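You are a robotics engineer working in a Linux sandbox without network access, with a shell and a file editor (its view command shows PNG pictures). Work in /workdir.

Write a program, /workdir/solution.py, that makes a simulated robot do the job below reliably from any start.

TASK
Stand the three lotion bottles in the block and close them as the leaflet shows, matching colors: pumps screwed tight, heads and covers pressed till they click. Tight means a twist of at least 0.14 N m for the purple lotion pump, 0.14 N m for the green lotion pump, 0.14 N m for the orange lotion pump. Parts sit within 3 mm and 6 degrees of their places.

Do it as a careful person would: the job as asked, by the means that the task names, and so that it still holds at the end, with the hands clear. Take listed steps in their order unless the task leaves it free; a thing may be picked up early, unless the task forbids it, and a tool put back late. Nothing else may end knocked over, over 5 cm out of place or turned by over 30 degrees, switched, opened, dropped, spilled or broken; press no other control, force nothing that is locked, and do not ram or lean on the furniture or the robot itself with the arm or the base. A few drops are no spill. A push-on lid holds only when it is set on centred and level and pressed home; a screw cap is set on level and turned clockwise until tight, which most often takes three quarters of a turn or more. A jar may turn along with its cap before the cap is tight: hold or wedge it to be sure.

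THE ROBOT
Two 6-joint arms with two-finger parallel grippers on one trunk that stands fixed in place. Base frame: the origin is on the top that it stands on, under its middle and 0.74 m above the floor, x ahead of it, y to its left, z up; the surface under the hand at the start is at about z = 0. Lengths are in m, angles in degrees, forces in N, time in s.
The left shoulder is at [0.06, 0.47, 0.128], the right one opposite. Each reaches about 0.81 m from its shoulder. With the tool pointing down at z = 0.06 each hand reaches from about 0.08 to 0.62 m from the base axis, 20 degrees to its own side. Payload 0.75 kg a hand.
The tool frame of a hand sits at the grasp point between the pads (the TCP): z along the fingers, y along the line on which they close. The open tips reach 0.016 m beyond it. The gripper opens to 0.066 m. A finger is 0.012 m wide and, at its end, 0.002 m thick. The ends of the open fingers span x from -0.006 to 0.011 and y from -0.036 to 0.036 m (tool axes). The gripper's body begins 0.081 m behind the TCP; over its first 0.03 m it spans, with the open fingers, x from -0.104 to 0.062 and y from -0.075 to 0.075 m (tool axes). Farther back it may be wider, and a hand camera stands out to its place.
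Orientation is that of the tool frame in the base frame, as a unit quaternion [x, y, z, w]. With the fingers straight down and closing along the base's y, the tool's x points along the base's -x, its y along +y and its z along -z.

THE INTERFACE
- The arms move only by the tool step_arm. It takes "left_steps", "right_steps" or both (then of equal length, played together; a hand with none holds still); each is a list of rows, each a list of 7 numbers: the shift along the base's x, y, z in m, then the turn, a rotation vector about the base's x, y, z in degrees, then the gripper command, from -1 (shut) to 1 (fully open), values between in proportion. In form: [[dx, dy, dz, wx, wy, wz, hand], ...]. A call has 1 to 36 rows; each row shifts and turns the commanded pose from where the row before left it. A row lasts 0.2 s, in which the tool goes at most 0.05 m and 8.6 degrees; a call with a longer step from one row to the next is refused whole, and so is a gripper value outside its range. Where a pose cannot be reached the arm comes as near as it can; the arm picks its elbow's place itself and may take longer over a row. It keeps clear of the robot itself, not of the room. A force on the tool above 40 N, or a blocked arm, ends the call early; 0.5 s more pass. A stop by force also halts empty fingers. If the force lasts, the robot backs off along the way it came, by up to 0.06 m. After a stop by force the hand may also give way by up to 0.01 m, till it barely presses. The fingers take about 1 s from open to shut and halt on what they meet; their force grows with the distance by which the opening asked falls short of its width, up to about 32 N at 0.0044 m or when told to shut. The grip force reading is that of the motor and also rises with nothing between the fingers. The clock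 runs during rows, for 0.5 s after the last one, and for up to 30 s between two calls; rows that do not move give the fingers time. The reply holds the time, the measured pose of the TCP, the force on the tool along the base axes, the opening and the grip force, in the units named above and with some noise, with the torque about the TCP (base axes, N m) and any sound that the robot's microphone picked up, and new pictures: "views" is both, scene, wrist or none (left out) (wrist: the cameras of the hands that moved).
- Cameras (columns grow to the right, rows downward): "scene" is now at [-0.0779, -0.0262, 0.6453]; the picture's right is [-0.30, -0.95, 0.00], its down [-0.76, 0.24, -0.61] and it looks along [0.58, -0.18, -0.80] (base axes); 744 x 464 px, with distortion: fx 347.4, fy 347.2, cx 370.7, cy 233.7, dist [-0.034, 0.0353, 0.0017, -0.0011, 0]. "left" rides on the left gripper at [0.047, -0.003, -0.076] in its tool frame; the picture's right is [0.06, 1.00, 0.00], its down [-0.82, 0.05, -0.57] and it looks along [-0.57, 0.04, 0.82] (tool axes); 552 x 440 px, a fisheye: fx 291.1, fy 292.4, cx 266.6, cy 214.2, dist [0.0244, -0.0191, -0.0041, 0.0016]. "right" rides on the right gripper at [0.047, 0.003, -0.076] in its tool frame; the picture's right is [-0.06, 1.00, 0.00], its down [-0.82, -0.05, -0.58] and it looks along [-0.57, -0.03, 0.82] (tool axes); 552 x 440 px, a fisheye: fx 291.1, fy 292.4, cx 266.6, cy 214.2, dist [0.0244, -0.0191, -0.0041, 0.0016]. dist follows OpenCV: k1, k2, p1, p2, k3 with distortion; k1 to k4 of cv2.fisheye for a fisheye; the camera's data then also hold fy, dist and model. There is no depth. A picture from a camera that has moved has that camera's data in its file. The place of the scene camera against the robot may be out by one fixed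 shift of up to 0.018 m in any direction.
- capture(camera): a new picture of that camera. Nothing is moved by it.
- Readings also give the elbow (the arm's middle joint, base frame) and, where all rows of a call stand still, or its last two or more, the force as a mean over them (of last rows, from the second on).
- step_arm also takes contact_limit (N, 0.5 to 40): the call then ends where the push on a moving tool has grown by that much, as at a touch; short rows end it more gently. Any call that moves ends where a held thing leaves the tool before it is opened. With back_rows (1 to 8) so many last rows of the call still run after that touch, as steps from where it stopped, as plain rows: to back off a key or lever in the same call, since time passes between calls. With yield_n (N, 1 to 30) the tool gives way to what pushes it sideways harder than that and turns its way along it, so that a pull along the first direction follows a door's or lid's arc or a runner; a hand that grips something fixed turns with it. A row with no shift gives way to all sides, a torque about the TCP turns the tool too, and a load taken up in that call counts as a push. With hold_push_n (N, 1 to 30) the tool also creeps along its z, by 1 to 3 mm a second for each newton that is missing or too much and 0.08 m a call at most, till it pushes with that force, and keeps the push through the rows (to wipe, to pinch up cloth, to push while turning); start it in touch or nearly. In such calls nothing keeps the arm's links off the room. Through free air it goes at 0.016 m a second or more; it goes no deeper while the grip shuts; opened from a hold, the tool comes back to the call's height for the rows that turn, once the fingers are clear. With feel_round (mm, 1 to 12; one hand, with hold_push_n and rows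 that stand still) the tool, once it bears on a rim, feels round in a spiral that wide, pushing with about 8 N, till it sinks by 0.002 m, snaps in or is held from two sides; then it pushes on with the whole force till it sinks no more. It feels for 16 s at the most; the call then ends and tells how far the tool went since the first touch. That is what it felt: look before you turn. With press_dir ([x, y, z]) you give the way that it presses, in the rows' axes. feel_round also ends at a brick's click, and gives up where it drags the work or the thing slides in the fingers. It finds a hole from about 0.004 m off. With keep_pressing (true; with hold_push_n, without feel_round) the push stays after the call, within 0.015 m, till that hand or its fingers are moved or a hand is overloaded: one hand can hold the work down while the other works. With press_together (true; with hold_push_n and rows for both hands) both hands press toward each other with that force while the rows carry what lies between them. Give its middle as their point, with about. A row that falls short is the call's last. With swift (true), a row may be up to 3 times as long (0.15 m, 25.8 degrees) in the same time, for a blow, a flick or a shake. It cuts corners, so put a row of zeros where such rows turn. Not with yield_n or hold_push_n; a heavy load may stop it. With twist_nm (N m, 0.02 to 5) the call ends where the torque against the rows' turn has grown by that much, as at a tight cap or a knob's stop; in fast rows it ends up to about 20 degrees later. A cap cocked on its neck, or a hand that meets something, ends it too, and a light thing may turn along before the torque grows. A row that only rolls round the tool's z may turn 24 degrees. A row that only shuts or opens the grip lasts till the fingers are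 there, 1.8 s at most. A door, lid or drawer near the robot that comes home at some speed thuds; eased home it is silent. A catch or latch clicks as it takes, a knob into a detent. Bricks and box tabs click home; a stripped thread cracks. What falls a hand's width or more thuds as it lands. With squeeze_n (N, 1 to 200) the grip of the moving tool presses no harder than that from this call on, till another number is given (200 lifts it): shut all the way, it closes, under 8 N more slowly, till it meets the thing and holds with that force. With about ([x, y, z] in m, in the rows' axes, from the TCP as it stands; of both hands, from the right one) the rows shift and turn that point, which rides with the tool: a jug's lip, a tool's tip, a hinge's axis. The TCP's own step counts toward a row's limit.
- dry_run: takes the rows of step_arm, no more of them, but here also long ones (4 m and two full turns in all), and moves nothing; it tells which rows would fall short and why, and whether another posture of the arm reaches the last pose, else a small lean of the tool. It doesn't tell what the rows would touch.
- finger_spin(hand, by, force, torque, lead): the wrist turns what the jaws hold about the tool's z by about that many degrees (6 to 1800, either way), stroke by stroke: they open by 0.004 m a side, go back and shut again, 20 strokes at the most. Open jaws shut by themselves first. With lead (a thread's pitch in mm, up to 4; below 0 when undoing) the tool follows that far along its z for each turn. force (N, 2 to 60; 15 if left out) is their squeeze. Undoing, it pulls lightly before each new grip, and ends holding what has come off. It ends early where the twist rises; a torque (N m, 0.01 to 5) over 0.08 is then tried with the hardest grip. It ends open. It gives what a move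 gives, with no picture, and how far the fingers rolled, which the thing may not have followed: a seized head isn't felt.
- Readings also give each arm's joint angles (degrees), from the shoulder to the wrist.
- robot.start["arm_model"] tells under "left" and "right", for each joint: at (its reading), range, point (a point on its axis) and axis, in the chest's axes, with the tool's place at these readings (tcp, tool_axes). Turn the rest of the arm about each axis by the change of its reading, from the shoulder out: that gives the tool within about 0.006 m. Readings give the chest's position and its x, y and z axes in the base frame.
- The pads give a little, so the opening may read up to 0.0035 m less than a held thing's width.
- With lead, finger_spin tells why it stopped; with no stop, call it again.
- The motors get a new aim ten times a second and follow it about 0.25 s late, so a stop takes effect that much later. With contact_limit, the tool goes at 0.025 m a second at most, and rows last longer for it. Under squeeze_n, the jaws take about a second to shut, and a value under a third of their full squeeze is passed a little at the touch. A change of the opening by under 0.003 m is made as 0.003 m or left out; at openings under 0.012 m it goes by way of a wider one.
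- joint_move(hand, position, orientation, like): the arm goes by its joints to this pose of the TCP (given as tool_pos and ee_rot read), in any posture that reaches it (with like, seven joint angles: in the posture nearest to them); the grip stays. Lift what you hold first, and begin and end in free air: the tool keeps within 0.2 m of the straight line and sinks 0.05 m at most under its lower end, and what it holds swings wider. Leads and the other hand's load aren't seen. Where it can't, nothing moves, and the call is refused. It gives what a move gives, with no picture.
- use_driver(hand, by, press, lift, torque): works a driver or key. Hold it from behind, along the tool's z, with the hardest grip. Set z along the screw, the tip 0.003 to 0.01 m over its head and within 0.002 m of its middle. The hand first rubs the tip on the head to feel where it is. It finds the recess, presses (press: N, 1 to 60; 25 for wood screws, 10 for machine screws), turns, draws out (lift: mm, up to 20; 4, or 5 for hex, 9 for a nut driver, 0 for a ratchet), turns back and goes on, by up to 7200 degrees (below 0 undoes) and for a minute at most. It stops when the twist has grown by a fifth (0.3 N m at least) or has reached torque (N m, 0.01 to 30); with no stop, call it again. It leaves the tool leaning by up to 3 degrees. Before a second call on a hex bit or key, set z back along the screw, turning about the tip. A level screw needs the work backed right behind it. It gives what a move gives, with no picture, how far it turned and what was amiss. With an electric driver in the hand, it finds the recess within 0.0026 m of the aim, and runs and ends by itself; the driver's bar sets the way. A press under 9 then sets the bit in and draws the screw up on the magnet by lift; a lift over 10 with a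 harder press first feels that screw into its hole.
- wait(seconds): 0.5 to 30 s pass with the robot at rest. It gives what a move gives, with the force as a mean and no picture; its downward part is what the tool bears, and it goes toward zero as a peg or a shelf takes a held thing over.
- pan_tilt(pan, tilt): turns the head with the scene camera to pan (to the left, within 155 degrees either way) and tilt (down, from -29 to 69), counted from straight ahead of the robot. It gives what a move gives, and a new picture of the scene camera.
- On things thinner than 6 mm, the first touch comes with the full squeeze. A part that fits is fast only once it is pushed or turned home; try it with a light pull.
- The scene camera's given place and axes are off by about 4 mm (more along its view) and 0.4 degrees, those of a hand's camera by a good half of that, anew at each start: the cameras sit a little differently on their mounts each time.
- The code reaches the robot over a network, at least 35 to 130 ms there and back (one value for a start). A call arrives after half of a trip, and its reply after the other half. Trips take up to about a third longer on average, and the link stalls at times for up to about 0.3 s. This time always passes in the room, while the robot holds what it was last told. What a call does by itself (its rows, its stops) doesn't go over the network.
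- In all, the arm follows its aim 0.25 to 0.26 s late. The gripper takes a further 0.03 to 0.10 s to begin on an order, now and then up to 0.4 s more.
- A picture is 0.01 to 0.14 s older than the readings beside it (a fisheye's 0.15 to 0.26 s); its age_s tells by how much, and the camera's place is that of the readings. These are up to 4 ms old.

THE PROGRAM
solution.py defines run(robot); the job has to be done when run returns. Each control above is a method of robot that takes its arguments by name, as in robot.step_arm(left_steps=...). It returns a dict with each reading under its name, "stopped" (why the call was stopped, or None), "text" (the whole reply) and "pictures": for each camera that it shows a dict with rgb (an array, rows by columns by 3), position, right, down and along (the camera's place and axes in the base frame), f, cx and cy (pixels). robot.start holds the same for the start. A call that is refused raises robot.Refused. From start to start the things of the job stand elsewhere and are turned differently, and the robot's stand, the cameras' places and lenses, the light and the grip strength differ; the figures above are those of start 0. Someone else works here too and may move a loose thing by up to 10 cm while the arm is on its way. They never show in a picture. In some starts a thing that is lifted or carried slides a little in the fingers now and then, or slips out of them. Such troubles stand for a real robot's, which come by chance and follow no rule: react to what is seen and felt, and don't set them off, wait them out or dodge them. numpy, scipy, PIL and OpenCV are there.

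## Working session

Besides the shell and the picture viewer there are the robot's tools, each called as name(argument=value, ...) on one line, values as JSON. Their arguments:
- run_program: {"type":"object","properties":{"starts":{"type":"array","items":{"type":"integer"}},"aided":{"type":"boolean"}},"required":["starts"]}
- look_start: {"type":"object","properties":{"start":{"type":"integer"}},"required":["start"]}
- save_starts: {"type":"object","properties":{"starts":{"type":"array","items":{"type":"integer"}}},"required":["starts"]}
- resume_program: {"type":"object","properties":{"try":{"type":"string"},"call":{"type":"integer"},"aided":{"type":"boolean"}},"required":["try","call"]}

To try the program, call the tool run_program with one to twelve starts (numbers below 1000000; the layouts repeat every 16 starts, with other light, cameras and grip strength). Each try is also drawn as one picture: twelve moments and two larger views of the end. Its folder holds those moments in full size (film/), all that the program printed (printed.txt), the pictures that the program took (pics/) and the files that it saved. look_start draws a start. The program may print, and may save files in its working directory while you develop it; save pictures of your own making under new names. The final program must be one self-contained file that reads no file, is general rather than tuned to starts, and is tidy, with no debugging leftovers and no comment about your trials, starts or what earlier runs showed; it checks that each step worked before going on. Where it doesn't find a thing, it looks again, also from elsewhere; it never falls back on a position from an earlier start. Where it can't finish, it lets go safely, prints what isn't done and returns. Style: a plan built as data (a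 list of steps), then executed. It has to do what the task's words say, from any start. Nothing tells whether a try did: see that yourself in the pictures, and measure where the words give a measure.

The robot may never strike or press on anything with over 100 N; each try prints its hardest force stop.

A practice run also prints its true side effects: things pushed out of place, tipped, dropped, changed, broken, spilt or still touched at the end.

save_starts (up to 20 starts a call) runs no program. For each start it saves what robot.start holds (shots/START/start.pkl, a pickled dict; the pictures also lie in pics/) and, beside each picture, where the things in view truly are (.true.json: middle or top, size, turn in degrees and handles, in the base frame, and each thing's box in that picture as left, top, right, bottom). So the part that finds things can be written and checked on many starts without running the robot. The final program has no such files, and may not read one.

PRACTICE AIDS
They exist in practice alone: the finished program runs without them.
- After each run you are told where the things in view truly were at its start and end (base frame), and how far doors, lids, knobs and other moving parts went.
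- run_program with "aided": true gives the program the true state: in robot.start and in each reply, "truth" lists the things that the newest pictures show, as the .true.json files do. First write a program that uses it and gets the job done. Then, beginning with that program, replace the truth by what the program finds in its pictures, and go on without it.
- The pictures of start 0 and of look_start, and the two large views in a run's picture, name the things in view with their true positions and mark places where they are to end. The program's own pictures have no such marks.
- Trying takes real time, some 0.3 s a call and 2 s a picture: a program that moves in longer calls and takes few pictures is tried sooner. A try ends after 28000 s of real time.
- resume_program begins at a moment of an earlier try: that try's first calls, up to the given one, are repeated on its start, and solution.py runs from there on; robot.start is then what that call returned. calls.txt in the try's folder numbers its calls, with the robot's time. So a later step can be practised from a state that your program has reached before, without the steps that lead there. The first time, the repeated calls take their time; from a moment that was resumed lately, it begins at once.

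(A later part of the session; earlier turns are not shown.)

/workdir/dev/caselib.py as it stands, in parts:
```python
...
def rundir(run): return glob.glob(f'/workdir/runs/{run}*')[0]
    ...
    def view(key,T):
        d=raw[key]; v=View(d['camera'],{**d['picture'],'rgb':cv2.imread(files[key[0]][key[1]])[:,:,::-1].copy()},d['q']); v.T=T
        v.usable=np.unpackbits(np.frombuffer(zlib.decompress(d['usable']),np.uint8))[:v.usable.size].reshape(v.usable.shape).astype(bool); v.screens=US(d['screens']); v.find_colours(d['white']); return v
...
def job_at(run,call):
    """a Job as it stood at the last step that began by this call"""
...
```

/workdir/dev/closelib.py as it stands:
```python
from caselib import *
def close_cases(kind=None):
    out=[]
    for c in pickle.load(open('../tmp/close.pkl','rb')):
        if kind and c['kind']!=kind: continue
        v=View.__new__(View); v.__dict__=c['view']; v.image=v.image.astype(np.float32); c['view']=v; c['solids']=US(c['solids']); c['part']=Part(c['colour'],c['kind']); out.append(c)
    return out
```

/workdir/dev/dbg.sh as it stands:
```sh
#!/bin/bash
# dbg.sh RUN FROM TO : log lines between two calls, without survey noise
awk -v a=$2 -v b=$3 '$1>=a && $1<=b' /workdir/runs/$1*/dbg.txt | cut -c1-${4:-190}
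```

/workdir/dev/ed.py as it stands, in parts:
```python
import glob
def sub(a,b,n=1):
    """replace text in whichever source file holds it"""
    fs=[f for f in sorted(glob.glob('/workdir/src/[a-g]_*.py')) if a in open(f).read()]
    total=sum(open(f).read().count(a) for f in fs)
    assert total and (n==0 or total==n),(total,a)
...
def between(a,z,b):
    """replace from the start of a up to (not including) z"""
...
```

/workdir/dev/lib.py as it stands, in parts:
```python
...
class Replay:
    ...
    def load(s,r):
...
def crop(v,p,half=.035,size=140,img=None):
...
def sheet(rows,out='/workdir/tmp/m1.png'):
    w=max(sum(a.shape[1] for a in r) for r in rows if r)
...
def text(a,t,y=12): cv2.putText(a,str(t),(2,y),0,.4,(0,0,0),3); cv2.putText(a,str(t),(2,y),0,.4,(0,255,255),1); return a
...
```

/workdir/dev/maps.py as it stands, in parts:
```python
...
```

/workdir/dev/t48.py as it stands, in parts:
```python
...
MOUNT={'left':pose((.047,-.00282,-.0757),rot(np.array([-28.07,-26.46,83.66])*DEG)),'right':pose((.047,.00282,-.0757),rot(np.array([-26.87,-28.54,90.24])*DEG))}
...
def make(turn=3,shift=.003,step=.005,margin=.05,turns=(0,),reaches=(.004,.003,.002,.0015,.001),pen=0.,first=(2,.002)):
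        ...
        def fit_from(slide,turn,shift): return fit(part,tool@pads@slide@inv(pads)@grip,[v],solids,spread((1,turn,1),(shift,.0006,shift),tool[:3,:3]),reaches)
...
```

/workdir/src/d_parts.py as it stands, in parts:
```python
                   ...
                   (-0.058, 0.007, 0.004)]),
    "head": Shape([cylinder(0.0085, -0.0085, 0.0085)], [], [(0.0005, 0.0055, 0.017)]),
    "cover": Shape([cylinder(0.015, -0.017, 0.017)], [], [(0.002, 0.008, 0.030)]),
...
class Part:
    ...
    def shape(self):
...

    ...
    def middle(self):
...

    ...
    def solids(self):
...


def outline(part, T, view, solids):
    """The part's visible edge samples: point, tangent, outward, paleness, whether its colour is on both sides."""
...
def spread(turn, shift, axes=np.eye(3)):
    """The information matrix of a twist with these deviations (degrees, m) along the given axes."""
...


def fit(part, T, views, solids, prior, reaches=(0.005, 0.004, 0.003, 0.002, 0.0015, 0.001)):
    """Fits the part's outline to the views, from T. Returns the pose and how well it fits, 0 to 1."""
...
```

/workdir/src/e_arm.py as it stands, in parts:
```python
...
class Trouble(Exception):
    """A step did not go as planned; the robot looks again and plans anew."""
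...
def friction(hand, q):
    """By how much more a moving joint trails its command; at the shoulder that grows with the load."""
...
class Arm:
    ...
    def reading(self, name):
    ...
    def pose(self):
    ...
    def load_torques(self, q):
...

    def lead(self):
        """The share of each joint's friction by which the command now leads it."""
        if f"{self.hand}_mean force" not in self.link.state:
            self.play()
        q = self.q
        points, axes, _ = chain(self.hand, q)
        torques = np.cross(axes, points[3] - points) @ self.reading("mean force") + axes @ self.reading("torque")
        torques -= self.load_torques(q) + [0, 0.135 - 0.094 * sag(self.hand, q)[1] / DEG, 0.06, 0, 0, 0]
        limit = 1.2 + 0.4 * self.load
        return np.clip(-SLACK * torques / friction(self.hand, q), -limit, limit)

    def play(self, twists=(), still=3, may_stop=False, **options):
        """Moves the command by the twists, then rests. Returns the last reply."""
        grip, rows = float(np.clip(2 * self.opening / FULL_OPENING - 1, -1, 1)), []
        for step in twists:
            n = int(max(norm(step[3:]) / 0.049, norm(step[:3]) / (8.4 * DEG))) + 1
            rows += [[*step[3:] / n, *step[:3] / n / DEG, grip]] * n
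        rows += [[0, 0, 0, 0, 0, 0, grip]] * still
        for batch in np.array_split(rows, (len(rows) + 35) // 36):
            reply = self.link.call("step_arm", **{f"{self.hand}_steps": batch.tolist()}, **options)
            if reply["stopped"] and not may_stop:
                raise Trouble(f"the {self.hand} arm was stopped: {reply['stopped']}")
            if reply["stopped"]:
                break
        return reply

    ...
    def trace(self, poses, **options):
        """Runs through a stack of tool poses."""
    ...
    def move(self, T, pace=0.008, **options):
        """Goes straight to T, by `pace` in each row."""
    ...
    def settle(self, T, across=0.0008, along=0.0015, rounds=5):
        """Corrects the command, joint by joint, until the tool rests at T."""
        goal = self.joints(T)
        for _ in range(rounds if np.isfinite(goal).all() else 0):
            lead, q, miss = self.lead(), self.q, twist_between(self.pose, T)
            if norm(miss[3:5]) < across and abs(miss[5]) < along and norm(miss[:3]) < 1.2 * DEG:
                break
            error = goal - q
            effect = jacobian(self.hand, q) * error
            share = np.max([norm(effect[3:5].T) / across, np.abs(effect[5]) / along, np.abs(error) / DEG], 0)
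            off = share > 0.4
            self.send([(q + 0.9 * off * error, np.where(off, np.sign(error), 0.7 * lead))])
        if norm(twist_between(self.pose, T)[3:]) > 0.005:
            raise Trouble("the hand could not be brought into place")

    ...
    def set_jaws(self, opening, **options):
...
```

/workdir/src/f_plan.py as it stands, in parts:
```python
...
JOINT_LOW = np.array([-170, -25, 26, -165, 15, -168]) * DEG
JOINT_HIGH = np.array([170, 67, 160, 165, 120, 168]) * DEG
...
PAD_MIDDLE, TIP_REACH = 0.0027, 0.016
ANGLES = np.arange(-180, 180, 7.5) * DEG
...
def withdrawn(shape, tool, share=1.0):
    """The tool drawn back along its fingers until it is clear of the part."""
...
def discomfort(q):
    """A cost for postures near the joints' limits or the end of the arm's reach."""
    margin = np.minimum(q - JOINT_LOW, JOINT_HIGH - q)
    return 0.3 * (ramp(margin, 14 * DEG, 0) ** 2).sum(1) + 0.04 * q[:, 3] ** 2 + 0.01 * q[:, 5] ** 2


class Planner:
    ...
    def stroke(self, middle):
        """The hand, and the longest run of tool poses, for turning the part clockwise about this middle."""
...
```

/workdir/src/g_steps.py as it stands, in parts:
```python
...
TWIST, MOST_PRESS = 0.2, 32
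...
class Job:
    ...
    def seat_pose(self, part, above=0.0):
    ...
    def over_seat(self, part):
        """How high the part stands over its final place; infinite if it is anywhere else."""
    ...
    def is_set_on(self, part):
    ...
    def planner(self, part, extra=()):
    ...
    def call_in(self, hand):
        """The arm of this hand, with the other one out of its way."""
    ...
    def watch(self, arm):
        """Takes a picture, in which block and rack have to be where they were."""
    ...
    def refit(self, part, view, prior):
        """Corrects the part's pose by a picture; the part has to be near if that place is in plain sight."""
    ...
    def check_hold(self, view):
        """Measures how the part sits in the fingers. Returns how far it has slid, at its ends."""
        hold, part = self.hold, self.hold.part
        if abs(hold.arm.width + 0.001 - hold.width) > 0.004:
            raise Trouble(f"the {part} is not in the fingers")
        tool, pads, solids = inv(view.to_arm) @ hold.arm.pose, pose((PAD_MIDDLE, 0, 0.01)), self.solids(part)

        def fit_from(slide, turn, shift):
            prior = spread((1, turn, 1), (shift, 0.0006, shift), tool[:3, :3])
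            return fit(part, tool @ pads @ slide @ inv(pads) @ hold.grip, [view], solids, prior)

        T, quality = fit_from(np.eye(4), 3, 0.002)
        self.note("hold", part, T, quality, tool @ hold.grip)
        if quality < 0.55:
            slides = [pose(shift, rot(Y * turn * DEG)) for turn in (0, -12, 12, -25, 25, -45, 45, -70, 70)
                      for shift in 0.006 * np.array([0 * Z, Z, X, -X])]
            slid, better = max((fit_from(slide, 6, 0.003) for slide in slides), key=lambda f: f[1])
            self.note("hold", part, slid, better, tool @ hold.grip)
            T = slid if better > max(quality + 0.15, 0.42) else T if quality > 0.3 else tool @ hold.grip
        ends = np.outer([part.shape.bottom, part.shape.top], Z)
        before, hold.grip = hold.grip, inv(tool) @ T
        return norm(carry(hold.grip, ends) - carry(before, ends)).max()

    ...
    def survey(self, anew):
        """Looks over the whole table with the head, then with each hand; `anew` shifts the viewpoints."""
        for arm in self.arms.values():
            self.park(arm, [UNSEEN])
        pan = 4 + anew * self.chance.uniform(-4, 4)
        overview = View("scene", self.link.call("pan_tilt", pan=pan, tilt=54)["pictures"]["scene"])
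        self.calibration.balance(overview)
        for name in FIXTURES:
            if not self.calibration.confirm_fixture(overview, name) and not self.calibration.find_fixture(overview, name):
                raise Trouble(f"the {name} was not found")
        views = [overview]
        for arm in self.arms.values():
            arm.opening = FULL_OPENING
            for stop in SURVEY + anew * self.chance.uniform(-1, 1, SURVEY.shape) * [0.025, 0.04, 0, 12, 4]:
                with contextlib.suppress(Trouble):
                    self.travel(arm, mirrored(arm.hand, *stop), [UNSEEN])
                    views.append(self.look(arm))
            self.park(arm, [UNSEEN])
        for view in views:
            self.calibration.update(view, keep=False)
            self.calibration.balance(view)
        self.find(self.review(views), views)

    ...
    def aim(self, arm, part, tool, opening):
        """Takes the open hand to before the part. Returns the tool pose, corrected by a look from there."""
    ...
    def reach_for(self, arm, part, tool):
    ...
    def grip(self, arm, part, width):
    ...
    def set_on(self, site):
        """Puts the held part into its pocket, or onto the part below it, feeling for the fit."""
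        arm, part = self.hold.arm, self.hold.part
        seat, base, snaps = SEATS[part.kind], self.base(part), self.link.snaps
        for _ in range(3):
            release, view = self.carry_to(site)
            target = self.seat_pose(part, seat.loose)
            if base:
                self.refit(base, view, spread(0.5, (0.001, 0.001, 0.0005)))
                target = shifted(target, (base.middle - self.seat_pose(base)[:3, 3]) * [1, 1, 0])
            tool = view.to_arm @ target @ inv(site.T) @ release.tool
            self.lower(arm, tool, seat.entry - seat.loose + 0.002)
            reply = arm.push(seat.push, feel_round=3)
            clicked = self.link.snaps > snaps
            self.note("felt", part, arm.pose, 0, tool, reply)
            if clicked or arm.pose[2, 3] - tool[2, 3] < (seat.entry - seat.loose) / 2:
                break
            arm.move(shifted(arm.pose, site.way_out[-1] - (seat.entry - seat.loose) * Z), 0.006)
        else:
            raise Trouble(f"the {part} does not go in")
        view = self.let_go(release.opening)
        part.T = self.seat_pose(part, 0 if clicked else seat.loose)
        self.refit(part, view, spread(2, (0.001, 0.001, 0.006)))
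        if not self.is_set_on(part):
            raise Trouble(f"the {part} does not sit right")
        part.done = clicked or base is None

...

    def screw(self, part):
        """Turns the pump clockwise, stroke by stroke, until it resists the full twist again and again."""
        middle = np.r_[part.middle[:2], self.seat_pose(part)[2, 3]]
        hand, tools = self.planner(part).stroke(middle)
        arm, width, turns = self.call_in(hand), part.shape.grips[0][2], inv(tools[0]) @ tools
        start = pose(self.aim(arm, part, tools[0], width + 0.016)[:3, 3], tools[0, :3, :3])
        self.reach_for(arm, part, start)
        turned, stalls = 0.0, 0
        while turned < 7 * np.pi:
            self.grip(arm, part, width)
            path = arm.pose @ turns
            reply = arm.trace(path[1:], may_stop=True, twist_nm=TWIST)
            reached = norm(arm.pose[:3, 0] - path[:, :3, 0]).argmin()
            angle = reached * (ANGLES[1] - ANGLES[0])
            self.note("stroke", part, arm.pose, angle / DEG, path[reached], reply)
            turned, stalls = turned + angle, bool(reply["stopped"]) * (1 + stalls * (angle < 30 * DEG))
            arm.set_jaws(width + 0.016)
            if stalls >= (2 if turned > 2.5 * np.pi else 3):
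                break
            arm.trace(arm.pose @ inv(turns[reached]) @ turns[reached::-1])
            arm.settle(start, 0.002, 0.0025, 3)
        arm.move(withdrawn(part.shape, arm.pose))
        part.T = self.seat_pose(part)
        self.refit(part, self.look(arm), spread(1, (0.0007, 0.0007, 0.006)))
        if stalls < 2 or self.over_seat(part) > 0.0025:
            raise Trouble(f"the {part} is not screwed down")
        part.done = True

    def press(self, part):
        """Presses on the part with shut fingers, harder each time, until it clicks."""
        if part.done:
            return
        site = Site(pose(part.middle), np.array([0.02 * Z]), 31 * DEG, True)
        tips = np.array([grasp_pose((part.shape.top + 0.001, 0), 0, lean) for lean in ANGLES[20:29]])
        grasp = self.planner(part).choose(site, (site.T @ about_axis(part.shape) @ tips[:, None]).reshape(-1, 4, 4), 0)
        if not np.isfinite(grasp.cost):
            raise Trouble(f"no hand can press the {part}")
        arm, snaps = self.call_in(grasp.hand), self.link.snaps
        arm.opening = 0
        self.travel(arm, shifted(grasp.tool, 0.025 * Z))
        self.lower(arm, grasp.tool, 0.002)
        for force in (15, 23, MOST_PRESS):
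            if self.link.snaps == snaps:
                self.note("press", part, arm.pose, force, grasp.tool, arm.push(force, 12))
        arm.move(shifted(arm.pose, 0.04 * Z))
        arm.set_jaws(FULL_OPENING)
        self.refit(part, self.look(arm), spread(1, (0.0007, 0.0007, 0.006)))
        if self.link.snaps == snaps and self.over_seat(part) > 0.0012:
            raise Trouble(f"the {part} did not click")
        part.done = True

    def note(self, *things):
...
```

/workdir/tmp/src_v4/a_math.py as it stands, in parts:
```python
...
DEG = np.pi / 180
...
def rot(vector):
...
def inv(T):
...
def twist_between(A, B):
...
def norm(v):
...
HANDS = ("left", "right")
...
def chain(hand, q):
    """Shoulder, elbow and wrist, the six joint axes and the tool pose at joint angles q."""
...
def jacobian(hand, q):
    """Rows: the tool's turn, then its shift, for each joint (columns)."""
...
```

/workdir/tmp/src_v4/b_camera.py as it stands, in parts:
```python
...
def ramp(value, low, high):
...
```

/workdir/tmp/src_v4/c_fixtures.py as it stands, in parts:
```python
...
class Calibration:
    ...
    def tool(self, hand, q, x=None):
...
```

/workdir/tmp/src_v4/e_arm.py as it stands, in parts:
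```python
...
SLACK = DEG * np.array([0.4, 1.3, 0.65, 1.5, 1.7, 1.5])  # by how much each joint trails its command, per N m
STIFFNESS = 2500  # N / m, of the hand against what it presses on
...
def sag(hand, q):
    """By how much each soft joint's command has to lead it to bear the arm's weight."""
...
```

```bash
cd /workdir/dev && cat > t49.py <<'E'
from t48 import *
kind=sys.argv[1]; C=[c for c in close_cases(kind) if c['what']=='fit_from']; last=None; rows=[]
f=make(turn=12,shift=.006,reaches=(.004,.003,.002,.0012,.0007,.0005),margin=-1,step=.004)
for c in C:
    v,part=c['view'],c['part']; tool=v.T@inv(MOUNT[v.camera]); g0=inv(tool)@c['start']
    T,q=f(part,v,tool,g0,c['solids']); g=inv(tool)@T
    T1,q1=fit(part,c['start'],[v],c['solids'],spread((1,.5,1),(.003,.0006,.003),tool[:3,:3]),(.004,.003,.002,.0012,.0007,.0005))
    w=twist_between(g0,g); ang=np.arctan2(g0[0,2],-g0[2,2])/DEG
    s='%s %d ang %.0f loose %.1f deg %s q%.2f | fixed turn q%.2f %s'%(c['run'],c['call'],ang,w[1]/DEG,(w[3:]*1e3).round(1),q,q1,(twist_between(g0,inv(tool)@T1)[3:]*1e3).round(1))
    if last and last[0]['run']==c['run'] and c['call']-last[0]['call']<=4: d=twist_between(last[1],g); s+=' | diff %.1f %s'%(d[1]/DEG,(d[3:]*1e3).round(1))
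    print(s); last=c,g
E
python3 t49.py pump
```

```text
023_start0 142 ang -0 loose -0.7 deg [ 0.7  0.  -1.2] q0.58 | fixed turn q0.57 [-0.1  0.   0.6]
023_start0 144 ang 0 loose -0.4 deg [ 0.3  0.1 -0.7] q0.46 | fixed turn q0.45 [0.  0.1 0.1] | diff 0.1 [-0.4  0.1  0.8]
023_start0 193 ang 60 loose 0.6 deg [ 0.   0.5 -1.1] q0.98 | fixed turn q0.96 [-0.3  0.5 -0.5]
023_start0 195 ang 59 loose 0.7 deg [ 0.8  0.5 -2.2] q0.69 | fixed turn q0.68 [-0.2  0.5 -0.6] | diff 0.5 [ 0.8  0.1 -1.2]
023_start0 259 ang -113 loose -1.3 deg [ 0.1 -0.1 -1.1] q0.65 | fixed turn q0.64 [-0.  -0.1 -1. ]
023_start0 261 ang -113 loose -1.2 deg [ 0.8  0.1 -0.9] q0.69 | fixed turn q0.68 [ 0.8  0.1 -0.9] | diff -0.2 [-0.1 -0.1  0.2]
023_start0 325 ang 37 loose 0.5 deg [ 0.2  0.1 -0.6] q0.96 | fixed turn q0.94 [ 0.2  0.1 -0.7]
023_start0 327 ang 37 loose 1.2 deg [-2.6 -0.1  4.2] q0.52 | fixed turn q0.36 [ 0.1 -0.1  0. ] | diff 0.8 [-1.1  0.3  3.5]
023_start13 215 ang -8 loose 0.1 deg [-0.1  0.3  0.4] q0.48 | fixed turn q0.48 [-0.1  0.3  0.5]
023_start13 217 ang -7 loose -0.5 deg [-0.1  0.2 -1. ] q0.47 | fixed turn q0.43 [-0.4  0.1 -0.3] | diff -0.6 [ 0.2  0.4 -0.5]
023_start13 281 ang 60 loose 0.1 deg [-0.   0.4 -1.4] q0.53 | fixed turn q0.51 [-0.5  0.3 -0.5]
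023_start13 283 ang 60 loose 2.8 deg [ 0.7  0.6 -1.9] q0.67 | fixed turn q0.45 [-0.4  0.3  0.4] | diff 2.7 [ 0.6  0.7 -0.6]
023_start13 344 ang -45 loose -1.3 deg [-0.4 -0.   0. ] q0.69 | fixed turn q0.68 [-0.3 -0.   0.1]
023_start13 346 ang -45 loose -1.5 deg [ 0.3  0.3 -1.1] q0.58 | fixed turn q0.54 [ 0.4  0.3 -1.3] | diff -0.5 [-0.1 -0.1 -0.1]
024_start16 138 ang -1 loose -0.5 deg [0.  0.1 0.2] q0.53 | fixed turn q0.54 [-0.2  0.1  0.7]
024_start16 140 ang -1 loose -0.8 deg [ 0.4  0.4 -1. ] q0.49 | fixed turn q0.48 [ 0.2  0.3 -0.3] | diff -0.5 [ 0.4 -0.  -0.9]
024_start16 193 ang 60 loose 0.7 deg [-0.   0.6 -0.4] q0.99 | fixed turn q0.96 [-0.1  0.5 -0.4]
024_start16 195 ang 60 loose 0.7 deg [ 0.4 -0.1 -2. ] q0.71 | fixed turn q0.68 [-0.2 -0.1 -0.9] | diff 0.4 [ 0.7  0.2 -1.1]
024_start16 243 ang -113 loose -1.0 deg [ 0.2  0.3 -1.4] q0.62 | fixed turn q0.60 [-0.   0.3 -1.2]
024_start16 245 ang -113 loose -1.4 deg [ 0.8 -0.  -1.2] q0.69 | fixed turn q0.67 [ 0.7  0.  -1. ] | diff -0.5 [ 0.1  0.  -0.1]
024_start16 264 ang 45 loose -0.2 deg [-1.4  0.3  1.4] q0.78 | fixed turn q0.77 [-0.8  0.3  0.5]
024_start16 267 ang 45 loose -3.9 deg [-2.8 -0.1 -1.7] q0.40 | fixed turn q0.24 [-1.  -0.1  0.3] | diff -3.9 [ 1.2  0.2 -2.6]
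024_start16 269 ang 55 loose 3.7 deg [ 2.9  0.1 -3.7] q0.49 | fixed turn q0.31 [ 1.4 -0.1 -0.2] | diff -2.4 [ 0.2 -0.1 -0.9]
024_start16 271 ang 32 loose -2.7 deg [-1.9  0.   2.2] q0.44 | fixed turn q0.35 [ 0.2 -0.1  0.3] | diff 16.9 [-4.1  0.  14.1]
024_start18 140 ang -8 loose 0.0 deg [-0.8 -0.2  0.4] q0.47 | fixed turn q0.46 [-0.7 -0.2  0.2]
024_start18 142 ang -8 loose -0.3 deg [ 0.6 -0.1 -1.2] q0.45 | fixed turn q0.43 [ 0.2 -0.1 -0.5] | diff -0.5 [ 0.7  0.1 -1.1]
024_start18 231 ang -52 loose 0.6 deg [-0.4  0.2  1.6] q0.63 | fixed turn q0.63 [-0.4  0.2  1.5]
024_start18 234 ang -53 loose -0.7 deg [-0.5 -0.1  0.9] q0.62 | fixed turn q0.62 [-0.2 -0.1  0.5] | diff -0.7 [-0.2  0.4  0.4]
024_start18 287 ang -128 loose -0.5 deg [ 4.  -0.   0.1] q0.08 | fixed turn q0.00 [0. 0. 0.]
024_start18 289 ang -128 loose 0.0 deg [-4.  0. -0.] q0.00 | fixed turn q0.00 [0. 0. 0.] | diff 0.4 [-8.6 -0.2  0.3]
024_start18 310 ang -53 loose 1.7 deg [1.1 0.4 1.6] q0.65 | fixed turn q0.63 [0.7 0.4 1.8]
024_start18 312 ang -53 loose 0.9 deg [ 0.3 -0.6 -0.7] q0.65 | fixed turn q0.60 [-0.3 -0.4  0.8] | diff -0.8 [-0.1  0.8 -0.5]
024_start19 132 ang 38 loose 2.1 deg [ 1.   0.1 -2.2] q0.80 | fixed turn q0.72 [-0.7  0.1 -0.7]
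024_start19 134 ang 37 loose 3.9 deg [-0.3 -0.1  2.5] q0.53 | fixed turn q0.47 [-0.1 -0.1  0.6] | diff 2.6 [-0.7  0.3  2.9]
024_start19 179 ang -105 loose -2.7 deg [-1.   0.4 -0.9] q0.55 | fixed turn q0.53 [-1.3  0.4 -0.5]
024_start19 181 ang -105 loose 1.6 deg [-0.1 -0.2 -1. ] q0.59 | fixed turn q0.58 [-0.2 -0.2 -0.7] | diff 4.2 [ 0.   0.5 -0.3]
024_start19 201 ang 38 loose 2.0 deg [-0.3 -0.1 -0.7] q0.82 | fixed turn q0.79 [-0.6 -0.1 -1. ]
024_start19 204 ang 37 loose 2.9 deg [-0.7 -0.1  2.6] q0.49 | fixed turn q0.40 [-0.4 -0.1  1.1] | diff 1.3 [-0.9  0.3  3.4]
024_start19 268 ang 90 loose -0.2 deg [-0.4  0.6 -1.3] q0.66 | fixed turn q0.55 [-0.4  0.3  0.3]
024_start19 270 ang 90 loose 0.2 deg [-0.5  0.1 -1.4] q0.67 | fixed turn q0.66 [-0.5  0.2 -0.8] | diff 0.1 [ 0.3  0.1 -0. ]
024_start19 285 ang 30 loose -0.3 deg [ 2.4  0.5 -0.5] q0.71 | fixed turn q0.67 [2.1 0.5 0.1]
024_start19 287 ang 31 loose -0.3 deg [-1.   0.2  2. ] q0.47 | fixed turn q0.44 [-0.6  0.2  1.2] | diff -0.9 [-1.5  0.3  3.4]
024_start19 332 ang 45 loose -3.4 deg [-1.3  0.  -1.7] q0.59 | fixed turn q0.52 [-1.3  0.1 -0.3]
024_start19 334 ang 45 loose -1.4 deg [-0.  -0.  -2.6] q0.45 | fixed turn q0.42 [-0.3  0.  -1.5] | diff 2.1 [ 1.4  0.6 -1.7]
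024_start25 61 ang -90 loose 4.2 deg [-0.1  0.1 -1.3] q0.52 | fixed turn q0.57 [ 0.7  0.1 -0.7]
024_start25 63 ang -90 loose 4.8 deg [-0.3  0.1 -1.5] q0.55 | fixed turn q0.52 [ 0.6  0.1 -0.9] | diff 0.3 [-0.   0.1 -0.3]
024_start25 150 ang 30 loose 0.1 deg [ 0.2 -0.2 -1. ] q0.57 | fixed turn q0.56 [-0.5 -0.1  0.3]
024_start25 152 ang 30 loose 0.2 deg [ 0.2  0.2 -1.6] q0.66 | fixed turn q0.65 [-0.   0.2 -1.4] | diff 0.3 [ 0.3 -0.6 -0.6]
024_start25 246 ang 45 loose 1.3 deg [ 1.   0.2 -1.9] q0.88 | fixed turn q0.86 [ 0.3  0.2 -0.8]
024_start25 249 ang 45 loose -1.3 deg [-3.4 -0.3  0.6] q0.56 | fixed turn q0.56 [-2.  -0.4 -0.9] | diff -2.6 [-1.9  0.2  2.2]
024_start25 251 ang 47 loose 2.9 deg [ 2.1 -0.2 -2.7] q0.59 | fixed turn q0.54 [-0.3 -0.   0.8] | diff 2.4 [ 1.7 -0.2 -1.8]
024_start25 295 ang 37 loose 2.0 deg [ 0.8 -0.  -1.9] q0.87 | fixed turn q0.76 [ 0.3  0.1 -1.8]
024_start25 298 ang 37 loose 0.7 deg [-0.   0.2 -2. ] q0.57 | fixed turn q0.51 [-0.8  0.   1.1] | diff -0.9 [ 0.1 -0.1 -0.5]
```

```bash
cd /workdir/dev && cat > t50.py <<'E'
from t48 import *
ims=[]
for c in close_cases():
    if c['what']!='fit_from' or (c['run'][-2:],c['call']) not in (('25',103),('25',125),('13',470),('13',606),('16',68),('16',269),('13',283),('19',111)): continue
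    v,part=c['view'],c['part']; tool=v.T@inv(MOUNT[v.camera]); g0=inv(tool)@c['start']
    for m in (9,-1):
        T,q=make(turn=10,shift=.005,reaches=(.004,.003,.002,.0012,.0007,.0005),margin=m,first=(1.5,.0015))(part,v,tool,g0,c['solids'])
        w=twist_between(g0,inv(tool)@T); print(c['run'],c['call'],c['kind'],'q%.2f'%q,w[:3]/DEG,w[3:]*1e3)
    img=(255*(v.image[:,:,::-1]/255)**.6).astype(np.uint8); im,px=crop(v,T[:3,3],.03 if c['kind']!='bottle' else .055,380,img)
    for e in outline(part,T,v,c['solids']): cv2.circle(im,tuple((px(e[:3])*4).round().astype(int)),5,(0,0,255) if e[9] else (255,255,0) if e[10] else (0,255,255),-1,cv2.LINE_AA,2)
    ims.append(text(im,'%s q%.2f'%(c['call'],q)))
sheet([ims[i:i+4] for i in range(0,len(ims),4)])
E
python3 t50.py
```

```text
023_start13 283 pump q0.52 [0.11 0.58 0.19] [-0.08  0.32  0.26]
023_start13 283 pump q0.65 [0.24 2.84 0.38] [ 0.94  0.58 -2.22]
023_start13 470 head q0.22 [0.01 0.02 0.  ] [0.06 0.04 0.01]
023_start13 470 head q0.18 [-0.01  0.44 -0.  ] [-2.27  0.04 -4.36]
023_start13 606 cover q0.24 [-0.02 -0.05 -0.  ] [-0.36  0.13 -0.01]
023_start13 606 cover q0.35 [ 0.    0.96 -0.  ] [-1.98  0.01  2.09]
024_start16 68 bottle q0.57 [0.01 0.36 0.24] [-1.06  0.22  1.38]
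024_start16 68 bottle q0.72 [-0.48  0.21  0.16] [-1.2   0.21  3.9 ]
024_start16 269 pump q0.24 [0.04 0.09 0.06] [ 0.15 -0.01  0.17]
024_start16 269 pump q0.48 [0.08 3.67 0.1 ] [ 2.92  0.07 -3.79]
024_start19 111 bottle q0.36 [ 0.05  0.31 -0.16] [-0.64 -0.01 -0.14]
024_start19 111 bottle q0.58 [ 0.31  0.53 -0.22] [-1.46  0.1   2.86]
024_start25 103 bottle q0.10 [ 0.06 -0.17  0.02] [-0.27  0.14  0.08]
024_start25 103 bottle q0.22 [ 0.07 -2.35 -0.08] [3.37 0.12 1.07]
024_start25 125 bottle q0.36 [-0.08  0.03 -0.02] [ 1.68 -0.04  0.67]
024_start25 125 bottle q0.35 [-0.08  0.05 -0.04] [ 1.73 -0.03  0.67]
```

View /workdir/tmp/m1.png

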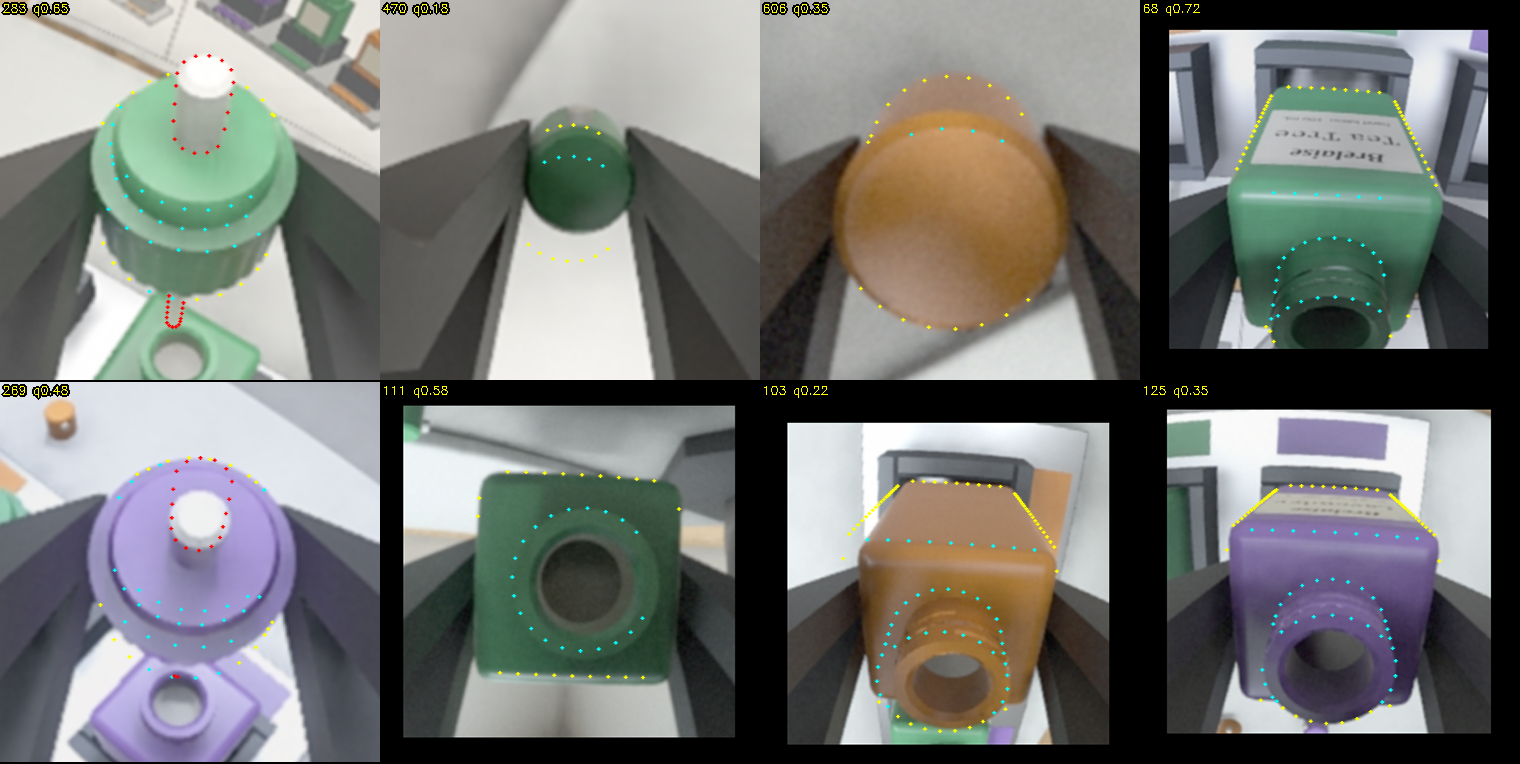

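```bash
cd /workdir && python3 - <<'E'
import sys; sys.path.insert(0,'dev')
from ed import *
between('''        def fit_from(slide, turn, shift):''','''        ends = np.outer''','''        def fit_from(slide, turn, shift):
            prior = spread((1, turn, 1), (shift, 0.0008, shift), tool[:3, :3])
            return fit(part, tool @ pose(slide) @ hold.grip, [view], solids, prior, (0.004, 0.003, 0.002, 0.0012, 0.0006))

        T, quality = fit_from(0 * X, 1.5, 0.0015)
        slid, better = max((fit_from(rot(Y * way) @ X * 0.005, 10, 0.005) for way in ANGLES[::6]), key=lambda f: f[1])
        self.note("hold", part, T, quality, tool @ hold.grip)
        if better > max(quality + 0.1, 0.35):
            T = slid
            self.note("hold", part, slid, better, tool @ hold.grip)
''')
sub('''        tool, pads, solids = inv(view.to_arm) @ hold.arm.pose, pose((PAD_MIDDLE, 0, 0.01)), self.solids(part)
''','''        tool, solids = inv(view.to_arm) @ hold.arm.pose, self.solids(part)
''')
sub('''                self.refit(base, view, spread(0.5, (0.001, 0.001, 0.0005)))
''','''                with contextlib.suppress(Trouble):
                    self.refit(base, view, spread(0.5, (0.001, 0.001, 0.0005)))
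''')
between('''    def screw(self, part):''','''    def press(self, part):''','''    def stroke(self, part):
        """Grips the pump and turns it as far as the wrist goes. Returns the angle, and whether the twist stopped it."""
        hand, tools = self.planner(part).stroke(np.r_[part.middle[:2], self.seat_pose(part)[2, 3]])
        arm, width, height = self.call_in(hand), part.shape.grips[0][2], tools[0, 2, 3]
        aimed = self.aim(arm, part, tools[0], width + 0.016)
        self.reach_for(arm, part, pose((*aimed[:2, 3], height), tools[0, :3, :3]))
        self.grip(arm, part, width)
        path = arm.pose @ inv(tools[0]) @ tools
        reply = arm.trace(path[1:], may_stop=True, twist_nm=TWIST)
        angle = norm(arm.pose[:3, 0] - path[:, :3, 0]).argmin() * (ANGLES[1] - ANGLES[0])
        self.note("stroke", part, arm.pose, angle / DEG, path[round(angle / DEG / 7.5)], reply)
        arm.set_jaws(width + 0.016)
        arm.move(withdrawn(part.shape, arm.pose))
        self.refit(part, self.watch(arm), spread(1, (0.0015, 0.0015, 0.006)))
        if not self.is_set_on(part):
            raise Trouble(f"the {part} does not sit right")
        return angle, bool(reply["stopped"])

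    def screw(self, part):
        """Turns the pump clockwise, stroke by stroke, until it resists the full twist again and again."""
        turned, stalls = 0.0, 0
        while stalls < (2 if turned > 2.5 * np.pi else 3):
            if turned > 7 * np.pi:
                raise Trouble(f"the {part} does not tighten")
            angle, stopped = self.stroke(part)
            turned, stalls = turned + angle, stopped * (1 + stalls * (angle < 30 * DEG))
        if self.over_seat(part) > 0.0025:
            raise Trouble(f"the {part} is not screwed down")
        part.done = True

''')
between('''    def lead(self):''','''    def play(self''','''    def strain(self):
        """The joints' torques that the arm's own weight and its load do not explain."""
        if f"{self.hand}_mean force" not in self.link.state:
            self.play(may_stop=True)
        q = self.q
        points, axes, _ = chain(self.hand, q)
        torques = np.cross(axes, points[3] - points) @ self.reading("mean force") + axes @ self.reading("torque")
        return torques - self.load_torques(q) - [0, 0.135 - 0.094 * sag(self.hand, q)[1] / DEG, 0.06, 0, 0, 0]

    def lead(self):
        """The share of each joint's friction by which the command now leads it."""
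        limit = 1.2 + 0.4 * self.load
        return np.clip(-SLACK * self.strain() / friction(self.hand, self.q), -limit, limit)

    def contact(self):
        """The force on the tool that friction does not explain."""
        excess = self.strain() + self.lead() * friction(self.hand, self.q) / SLACK
        return np.linalg.lstsq(jacobian(self.hand, self.q)[3:].T, excess, rcond=None)[0]

''')
sub('''            lead, q, miss = self.lead(), self.q, twist_between(self.pose, T)
            if norm(miss[3:5])''','''            lead, force, q, miss = self.lead(), self.contact(), self.q, twist_between(self.pose, T)
            if norm(force) > 4:
                self.play([np.r_[0 * Z, force / STIFFNESS]])
                break
            if norm(miss[3:5])''')
sub('''"""Corrects the command, joint by joint, until the tool rests at T."""''','''"""Corrects the command, joint by joint, until the tool rests at T; gives way to what it touches."""''')
sub('[(0.0005, 0.0055, 0.017)]','[(0.0005, 0.0043, 0.017)]')
sub('''    margin = np.minimum(q - JOINT_LOW, JOINT_HIGH - q)
    return 0.3 * (ramp(margin, 14 * DEG, 0) ** 2).sum(1) + 0.04 * q[:, 3] ** 2 + 0.01 * q[:, 5] ** 2''','''    limits = ramp(np.minimum(q - JOINT_LOW, JOINT_HIGH - q), 14 * DEG, 0)
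    stretch = ramp(q[:, 2], 62 * DEG, 30 * DEG)
    return 0.3 * (limits ** 2).sum(1) + 0.25 * stretch ** 2 + 0.04 * q[:, 3] ** 2 + 0.01 * q[:, 5] ** 2''')
E
cd dev && cat > t51.py <<'E'
"""contact force estimate over recorded calls"""
from caselib import *
for run in sys.argv[1:]:
    log=pickle.load(open(rundir(run)+'/log.pkl','rb')); j,_,_=job_at(run,100); F=[]; big=[]
    for i,(n,kw,r) in enumerate(log):
        h=next((h for h in HANDS if h+'_steps' in kw),None)
        if not h or h+'_mean force' not in r or 'hold_push_n' in kw or 'twist_nm' in kw: continue
        j.link.state=r; a=j.arms[h]; held=r[h+'_gripper_force']>10 and r[h+'_gripper_width']>.002; a.load=1.25*(held and r[h+'_gripper_width']>.038)
        f=a.contact(); F.append(norm(f))
        if norm(f)>3 and np.abs(np.array(kw[h+'_steps'])[:,:6]).max()>0: big.append('%d%s:%.0f'%(i,'h'*held,norm(f)))
    print(run,np.percentile(F,[50,75,90]),' '.join(big))
E
python3 t51.py 024_start25 024_start19 023_start13
```

```text
024_start25 [0.03 0.13 0.36] 68h:5 135h:6 309h:4 394:6 395:20 396:32 397:39 448:4 449:16 450:31 451:39 503:15 504:24 505:26 506:24 507:25 508:29 566:7 567:22 568:35 569:45 624:14 625:17 626:19 627:16 628:7 687h:3 703:6
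024_start19 [0.07 0.17 0.34] 77h:10 99h:4 189h:6 342h:6 528h:5
023_start13 [0.03 0.1  0.25] 102h:16 203h:5 247:7 248:7 293h:4 410h:6 422:6 444h:8 460:6 497h:6 575h:8 590:10 593:13 641h:7 652:4 655:5
```

```bash
cd /workdir/dev && cat allfake.sh; cat fake.py | head -120; sh dbg.sh 2>/dev/null; cd ..; sh dev/dbg.sh 024_start25 186 193 200
```

```text
export OMP_NUM_THREADS=1 OPENBLAS_NUM_THREADS=1
(timeout 550 python3 fake.py $1 > ../tmp/o1 2>&1 & timeout 550 python3 fake.py $2 > ../tmp/o2 2>&1; wait); cat ../tmp/o1 ../tmp/o2 | sed -z 's/All three bottles are closed.\n/ok/g'
"""kinematic dry run of the job: no vision, perfect arms"""
from maps import *
exec(open('/workdir/dev/notes.py').read())
class Robot:
    class Refused(Exception): pass
    def __init__(s,cal):
        s.T={h:forward(h,cal.joints(h,mirrored(h,*PARK))) for h in HANDS}; s.w={h:.066 for h in HANDS}; s.n=0; s.t=0; s.turned=0; s.C={h:forward(h,(q:=inverse(h,s.T[h]))+sag(h,q)) for h in HANDS}; s.start=s.state()
    def state(s,**k):
        r=dict(time=s.t,stopped=None,text='',**{}); 
        for h in HANDS:
            r.update({h+'_tool_pos':s.T[h][:3,3],h+'_ee_rot':Rotation.from_matrix(s.T[h][:3,:3]).as_quat(),h+'_joint angles':np.insert(inverse(h,s.T[h]),2,0)/DEG,h+'_gripper_width':s.w[h],h+'_force':0,h+'_torque':np.zeros(3),h+'_mean force':np.zeros(3)})
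        r.update(k); return r
    def step_arm(s,**k):
        h='left' if 'left_steps' in k else 'right'; s.n+=1; s.t+=.5; j=s.job
        for w in k[h+'_steps']:
            s.C[h]=nudged(s.C[h],np.r_[np.array(w[3:6])*DEG,w[:3]]); s.t+=.2; q=inverse(h,s.T[h]); c=inverse(h,s.C[h])
            if not np.isfinite(c).all(): print('OUT OF REACH'); s.C[h]=s.T[h]; return s.state(stopped='reach')
            c=c-sag(h,c-sag(h,c))+SLACK*j.arms[h].load_torques(q); b=friction(h,q); s.T[h]=forward(h,np.clip(q,c-b,c+b))
            if 'twist_nm' in k:
                s.turned+=abs(w[5])
                if s.turned>650: s.C[h]=s.T[h]; return s.state(stopped='twist')
        o=(w[6]+1)/2*.066; s.w[h]=o if o>0 else s.width-.001
        if 'feel_round' in k:
            se=SEATS[j.hold.part.kind]; s.T[h]=shifted(s.T[h],-Z*(se.entry-se.loose+.002)); s.C[h]=s.T[h]; s.turned=0; return s.state(stopped='felt',heard='snap' if j.hold.part.kind=='cover' else None)
        return s.state(heard='snap' if 'hold_push_n' in k else None)
class V: to_arm=np.eye(4); aligned=True; met={'block':[],'rack':[]}
class Fake(Job):
    def look(s,arm):
        for p in s.parts.values():
            if p.done: p.T=s.seat_pose(p)
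        if s.hold: s.hold.part.T=arm.pose@s.hold.grip
        return V()
    def refit(s,*a): pass
    def check_hold(s,v): return 0
    def survey(s,anew):
        s.n=getattr(s,'n',0)+1
        if s.n>3: raise End
        for a in s.arms.values(): s.park(a)
    def grip(s,arm,part,w): s.link.robot.width=w; Job.grip(s,arm,part,w)
def _lead(a):
    R=a.link.robot; q=inverse(a.hand,R.T[a.hand]); return (inverse(a.hand,R.C[a.hand])-q-sag(a.hand,q)+SLACK*a.load_torques(q))/friction(a.hand,q)
Arm.lead=_lead
def go(n):
    cal,parts=load_layout(n); R=Robot(cal); j=R.job=Fake(R); j.calibration=cal
    for a in j.arms.values(): a.calibration=cal
    for p in parts: j.parts[p.colour,p.kind].T=p.T
    out=open(f'/workdir/tmp/fake{n}.txt','w',buffering=1); install_notes(out,lambda:R.n); t=time.time(); print(n,end=' ')
    try: j.work()
    except End: pass
    L=open(out.name).read().split('\n'); print('   cpu %.0f t %.0f calls %d legs %d'%(time.time()-t,R.t,R.n,sum(' route ' in l for l in L)),[l.split('=====')[1] for l in L if 'set_aside' in l],'max cost',max(float(l.split(' c')[-1].split()[0]) for l in L if ' route ' in l and 'trouble' not in l),flush=True)
if __name__=='__main__':
    for n in map(int,sys.argv[1:]): go(n)
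187 t537 stroke orange pump 7 [-0.9 -0.7 -0.4][-0.2 0.2 -2.5] F [1.9, -2.6, 1.6] T [0.04, 0.09, -0.27] heard None | stopped in row 4 (left hand): the torque grew by the amount asked; the commanded pos
189    move [-0.6 0.4 0.6][-0.2 0.1 -0.1] [0.4, -1.1, -2.2]
190    look 1 bl 106/118 bo 51/51 stray [-0.0 -0.1 0.1][-0.0 -0.0 -0.0]
190 refit orange pump q0.60 [-0.1 0.1 1.2][0.0 -0.0 -0.0]
190 t542 ===== place purple pump
190 route purple pump right lean 54 w30 o48 c0.29  -> seat
191    travel left [300.0 420.0 250.0] [1.4 -0.6 -1.5][0.1 0.5 0.0]
191    trouble in travel : the right arm has no free way
191    trouble in execute : the right arm has no free way
```

```bash
cd /workdir/dev && sed -i 's/^Arm.lead=_lead/Arm.lead=_lead; Arm.contact=lambda a: 0*Z/' fake.py && cat maps.py | head -30; bash allfake.sh "8 9" "15 3"; grep -n "trouble\|route\|=====" ../tmp/fake8.txt | head -40
```

```text
from lib import *
def load_layout(s):
    cal=Calibration(); cal.x,cal.P,cal.found,_=pickle.load(open(f'/workdir/tmp/cal{s}.pkl','rb'))
    parts=[Part(c,k,T) for c,k,T in pickle.load(open(f'/workdir/tmp/parts{s}.pkl','rb'))]
    return cal,parts
BGR={'purple':(200,60,160),'green':(60,170,60),'orange':(30,140,255)}
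def draw(cal,parts,k=420,title=''):
    W,H=int(1.0*k),int(.72*k); img=np.full((H,W,3),255,np.uint8)
    px=lambda P:np.c_[(0.5-P[:,1])*k,(0.66-P[:,0])*k]
    def sol(s,c,fill=False):
        if s.round: P=np.array([[s.half[0]*np.cos(a),s.half[0]*np.sin(a),z*s.half[2]] for a in np.arange(12)*np.pi/6 for z in(-1,1)])
        else: P=np.array(list(itertools.product((-1,1),repeat=3)))*s.half
        h=cv2.convexHull((px(carry(s.T,P))*8).astype(np.int32))
        cv2.fillConvexPoly(img,h,c,cv2.LINE_AA,3) if fill else cv2.polylines(img,[h],True,c,1,cv2.LINE_AA,3)
    for s in cal.solids()+STAND: sol(s,(120,120,120))
    for p in parts:
        for s in p.solids: sol(s,BGR[p.colour],not p.upright)
    text(img,title); return img
if __name__=='__main__':
    ims=[draw(*load_layout(s),title=s) for s in range(16)]
    sheet([ims[i:i+4] for i in range(0,16,4)])
8 Looking again: the left arm has no free way.
Looking again: the left arm has no free way.
Looking again: the left arm has no free way.
   cpu 24 t 73 calls 30 legs 5 [] max cost 1.38
9 Looking again: the orange pump is not screwed down.
Looking again: the right arm has no free way.
Looking again: the green pump is not screwed down.
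   cpu 19 t 421 calls 163 legs 7 [] max cost 0.62
15 Looking again: the purple pump is not screwed down.
Looking again: the right arm has no free way.
Looking again: the orange pump is not screwed down.
   cpu 44 t 417 calls 163 legs 6 [] max cost 0.38
3 Looking again: the orange pump is not screwed down.
Looking again: the purple pump is not screwed down.
Looking again: the green pump is not screwed down.
   cpu 26 t 548 calls 211 legs 7 [] max cost 1.2
1:0 t0 ===== place purple bottle
2:0 route purple bottle left lean 0 w42 o60 c0.00  -> seat
17:14 t30 ===== place orange bottle
18:14 route orange bottle left lean 8 w42 o60 c0.02  -> seat
33:28 t66 ===== place green bottle
34:28 route green bottle left lean 61 w42 o54 c0.85  -> seat
35:28    trouble in travel : the left arm has no free way
36:28    trouble in execute : the left arm has no free way
39:30 t73 ===== place green bottle
40:30 route green bottle left lean 61 w42 o54 c1.38  -> seat
41:30    trouble in travel : the left arm has no free way
42:30    trouble in execute : the left arm has no free way
43:30 t73 ===== place green bottle
44:30 route green bottle left lean 61 w42 o54 c1.21  -> seat
45:30    trouble in travel : the left arm has no free way
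46:30    trouble in execute : the left arm has no free way
```

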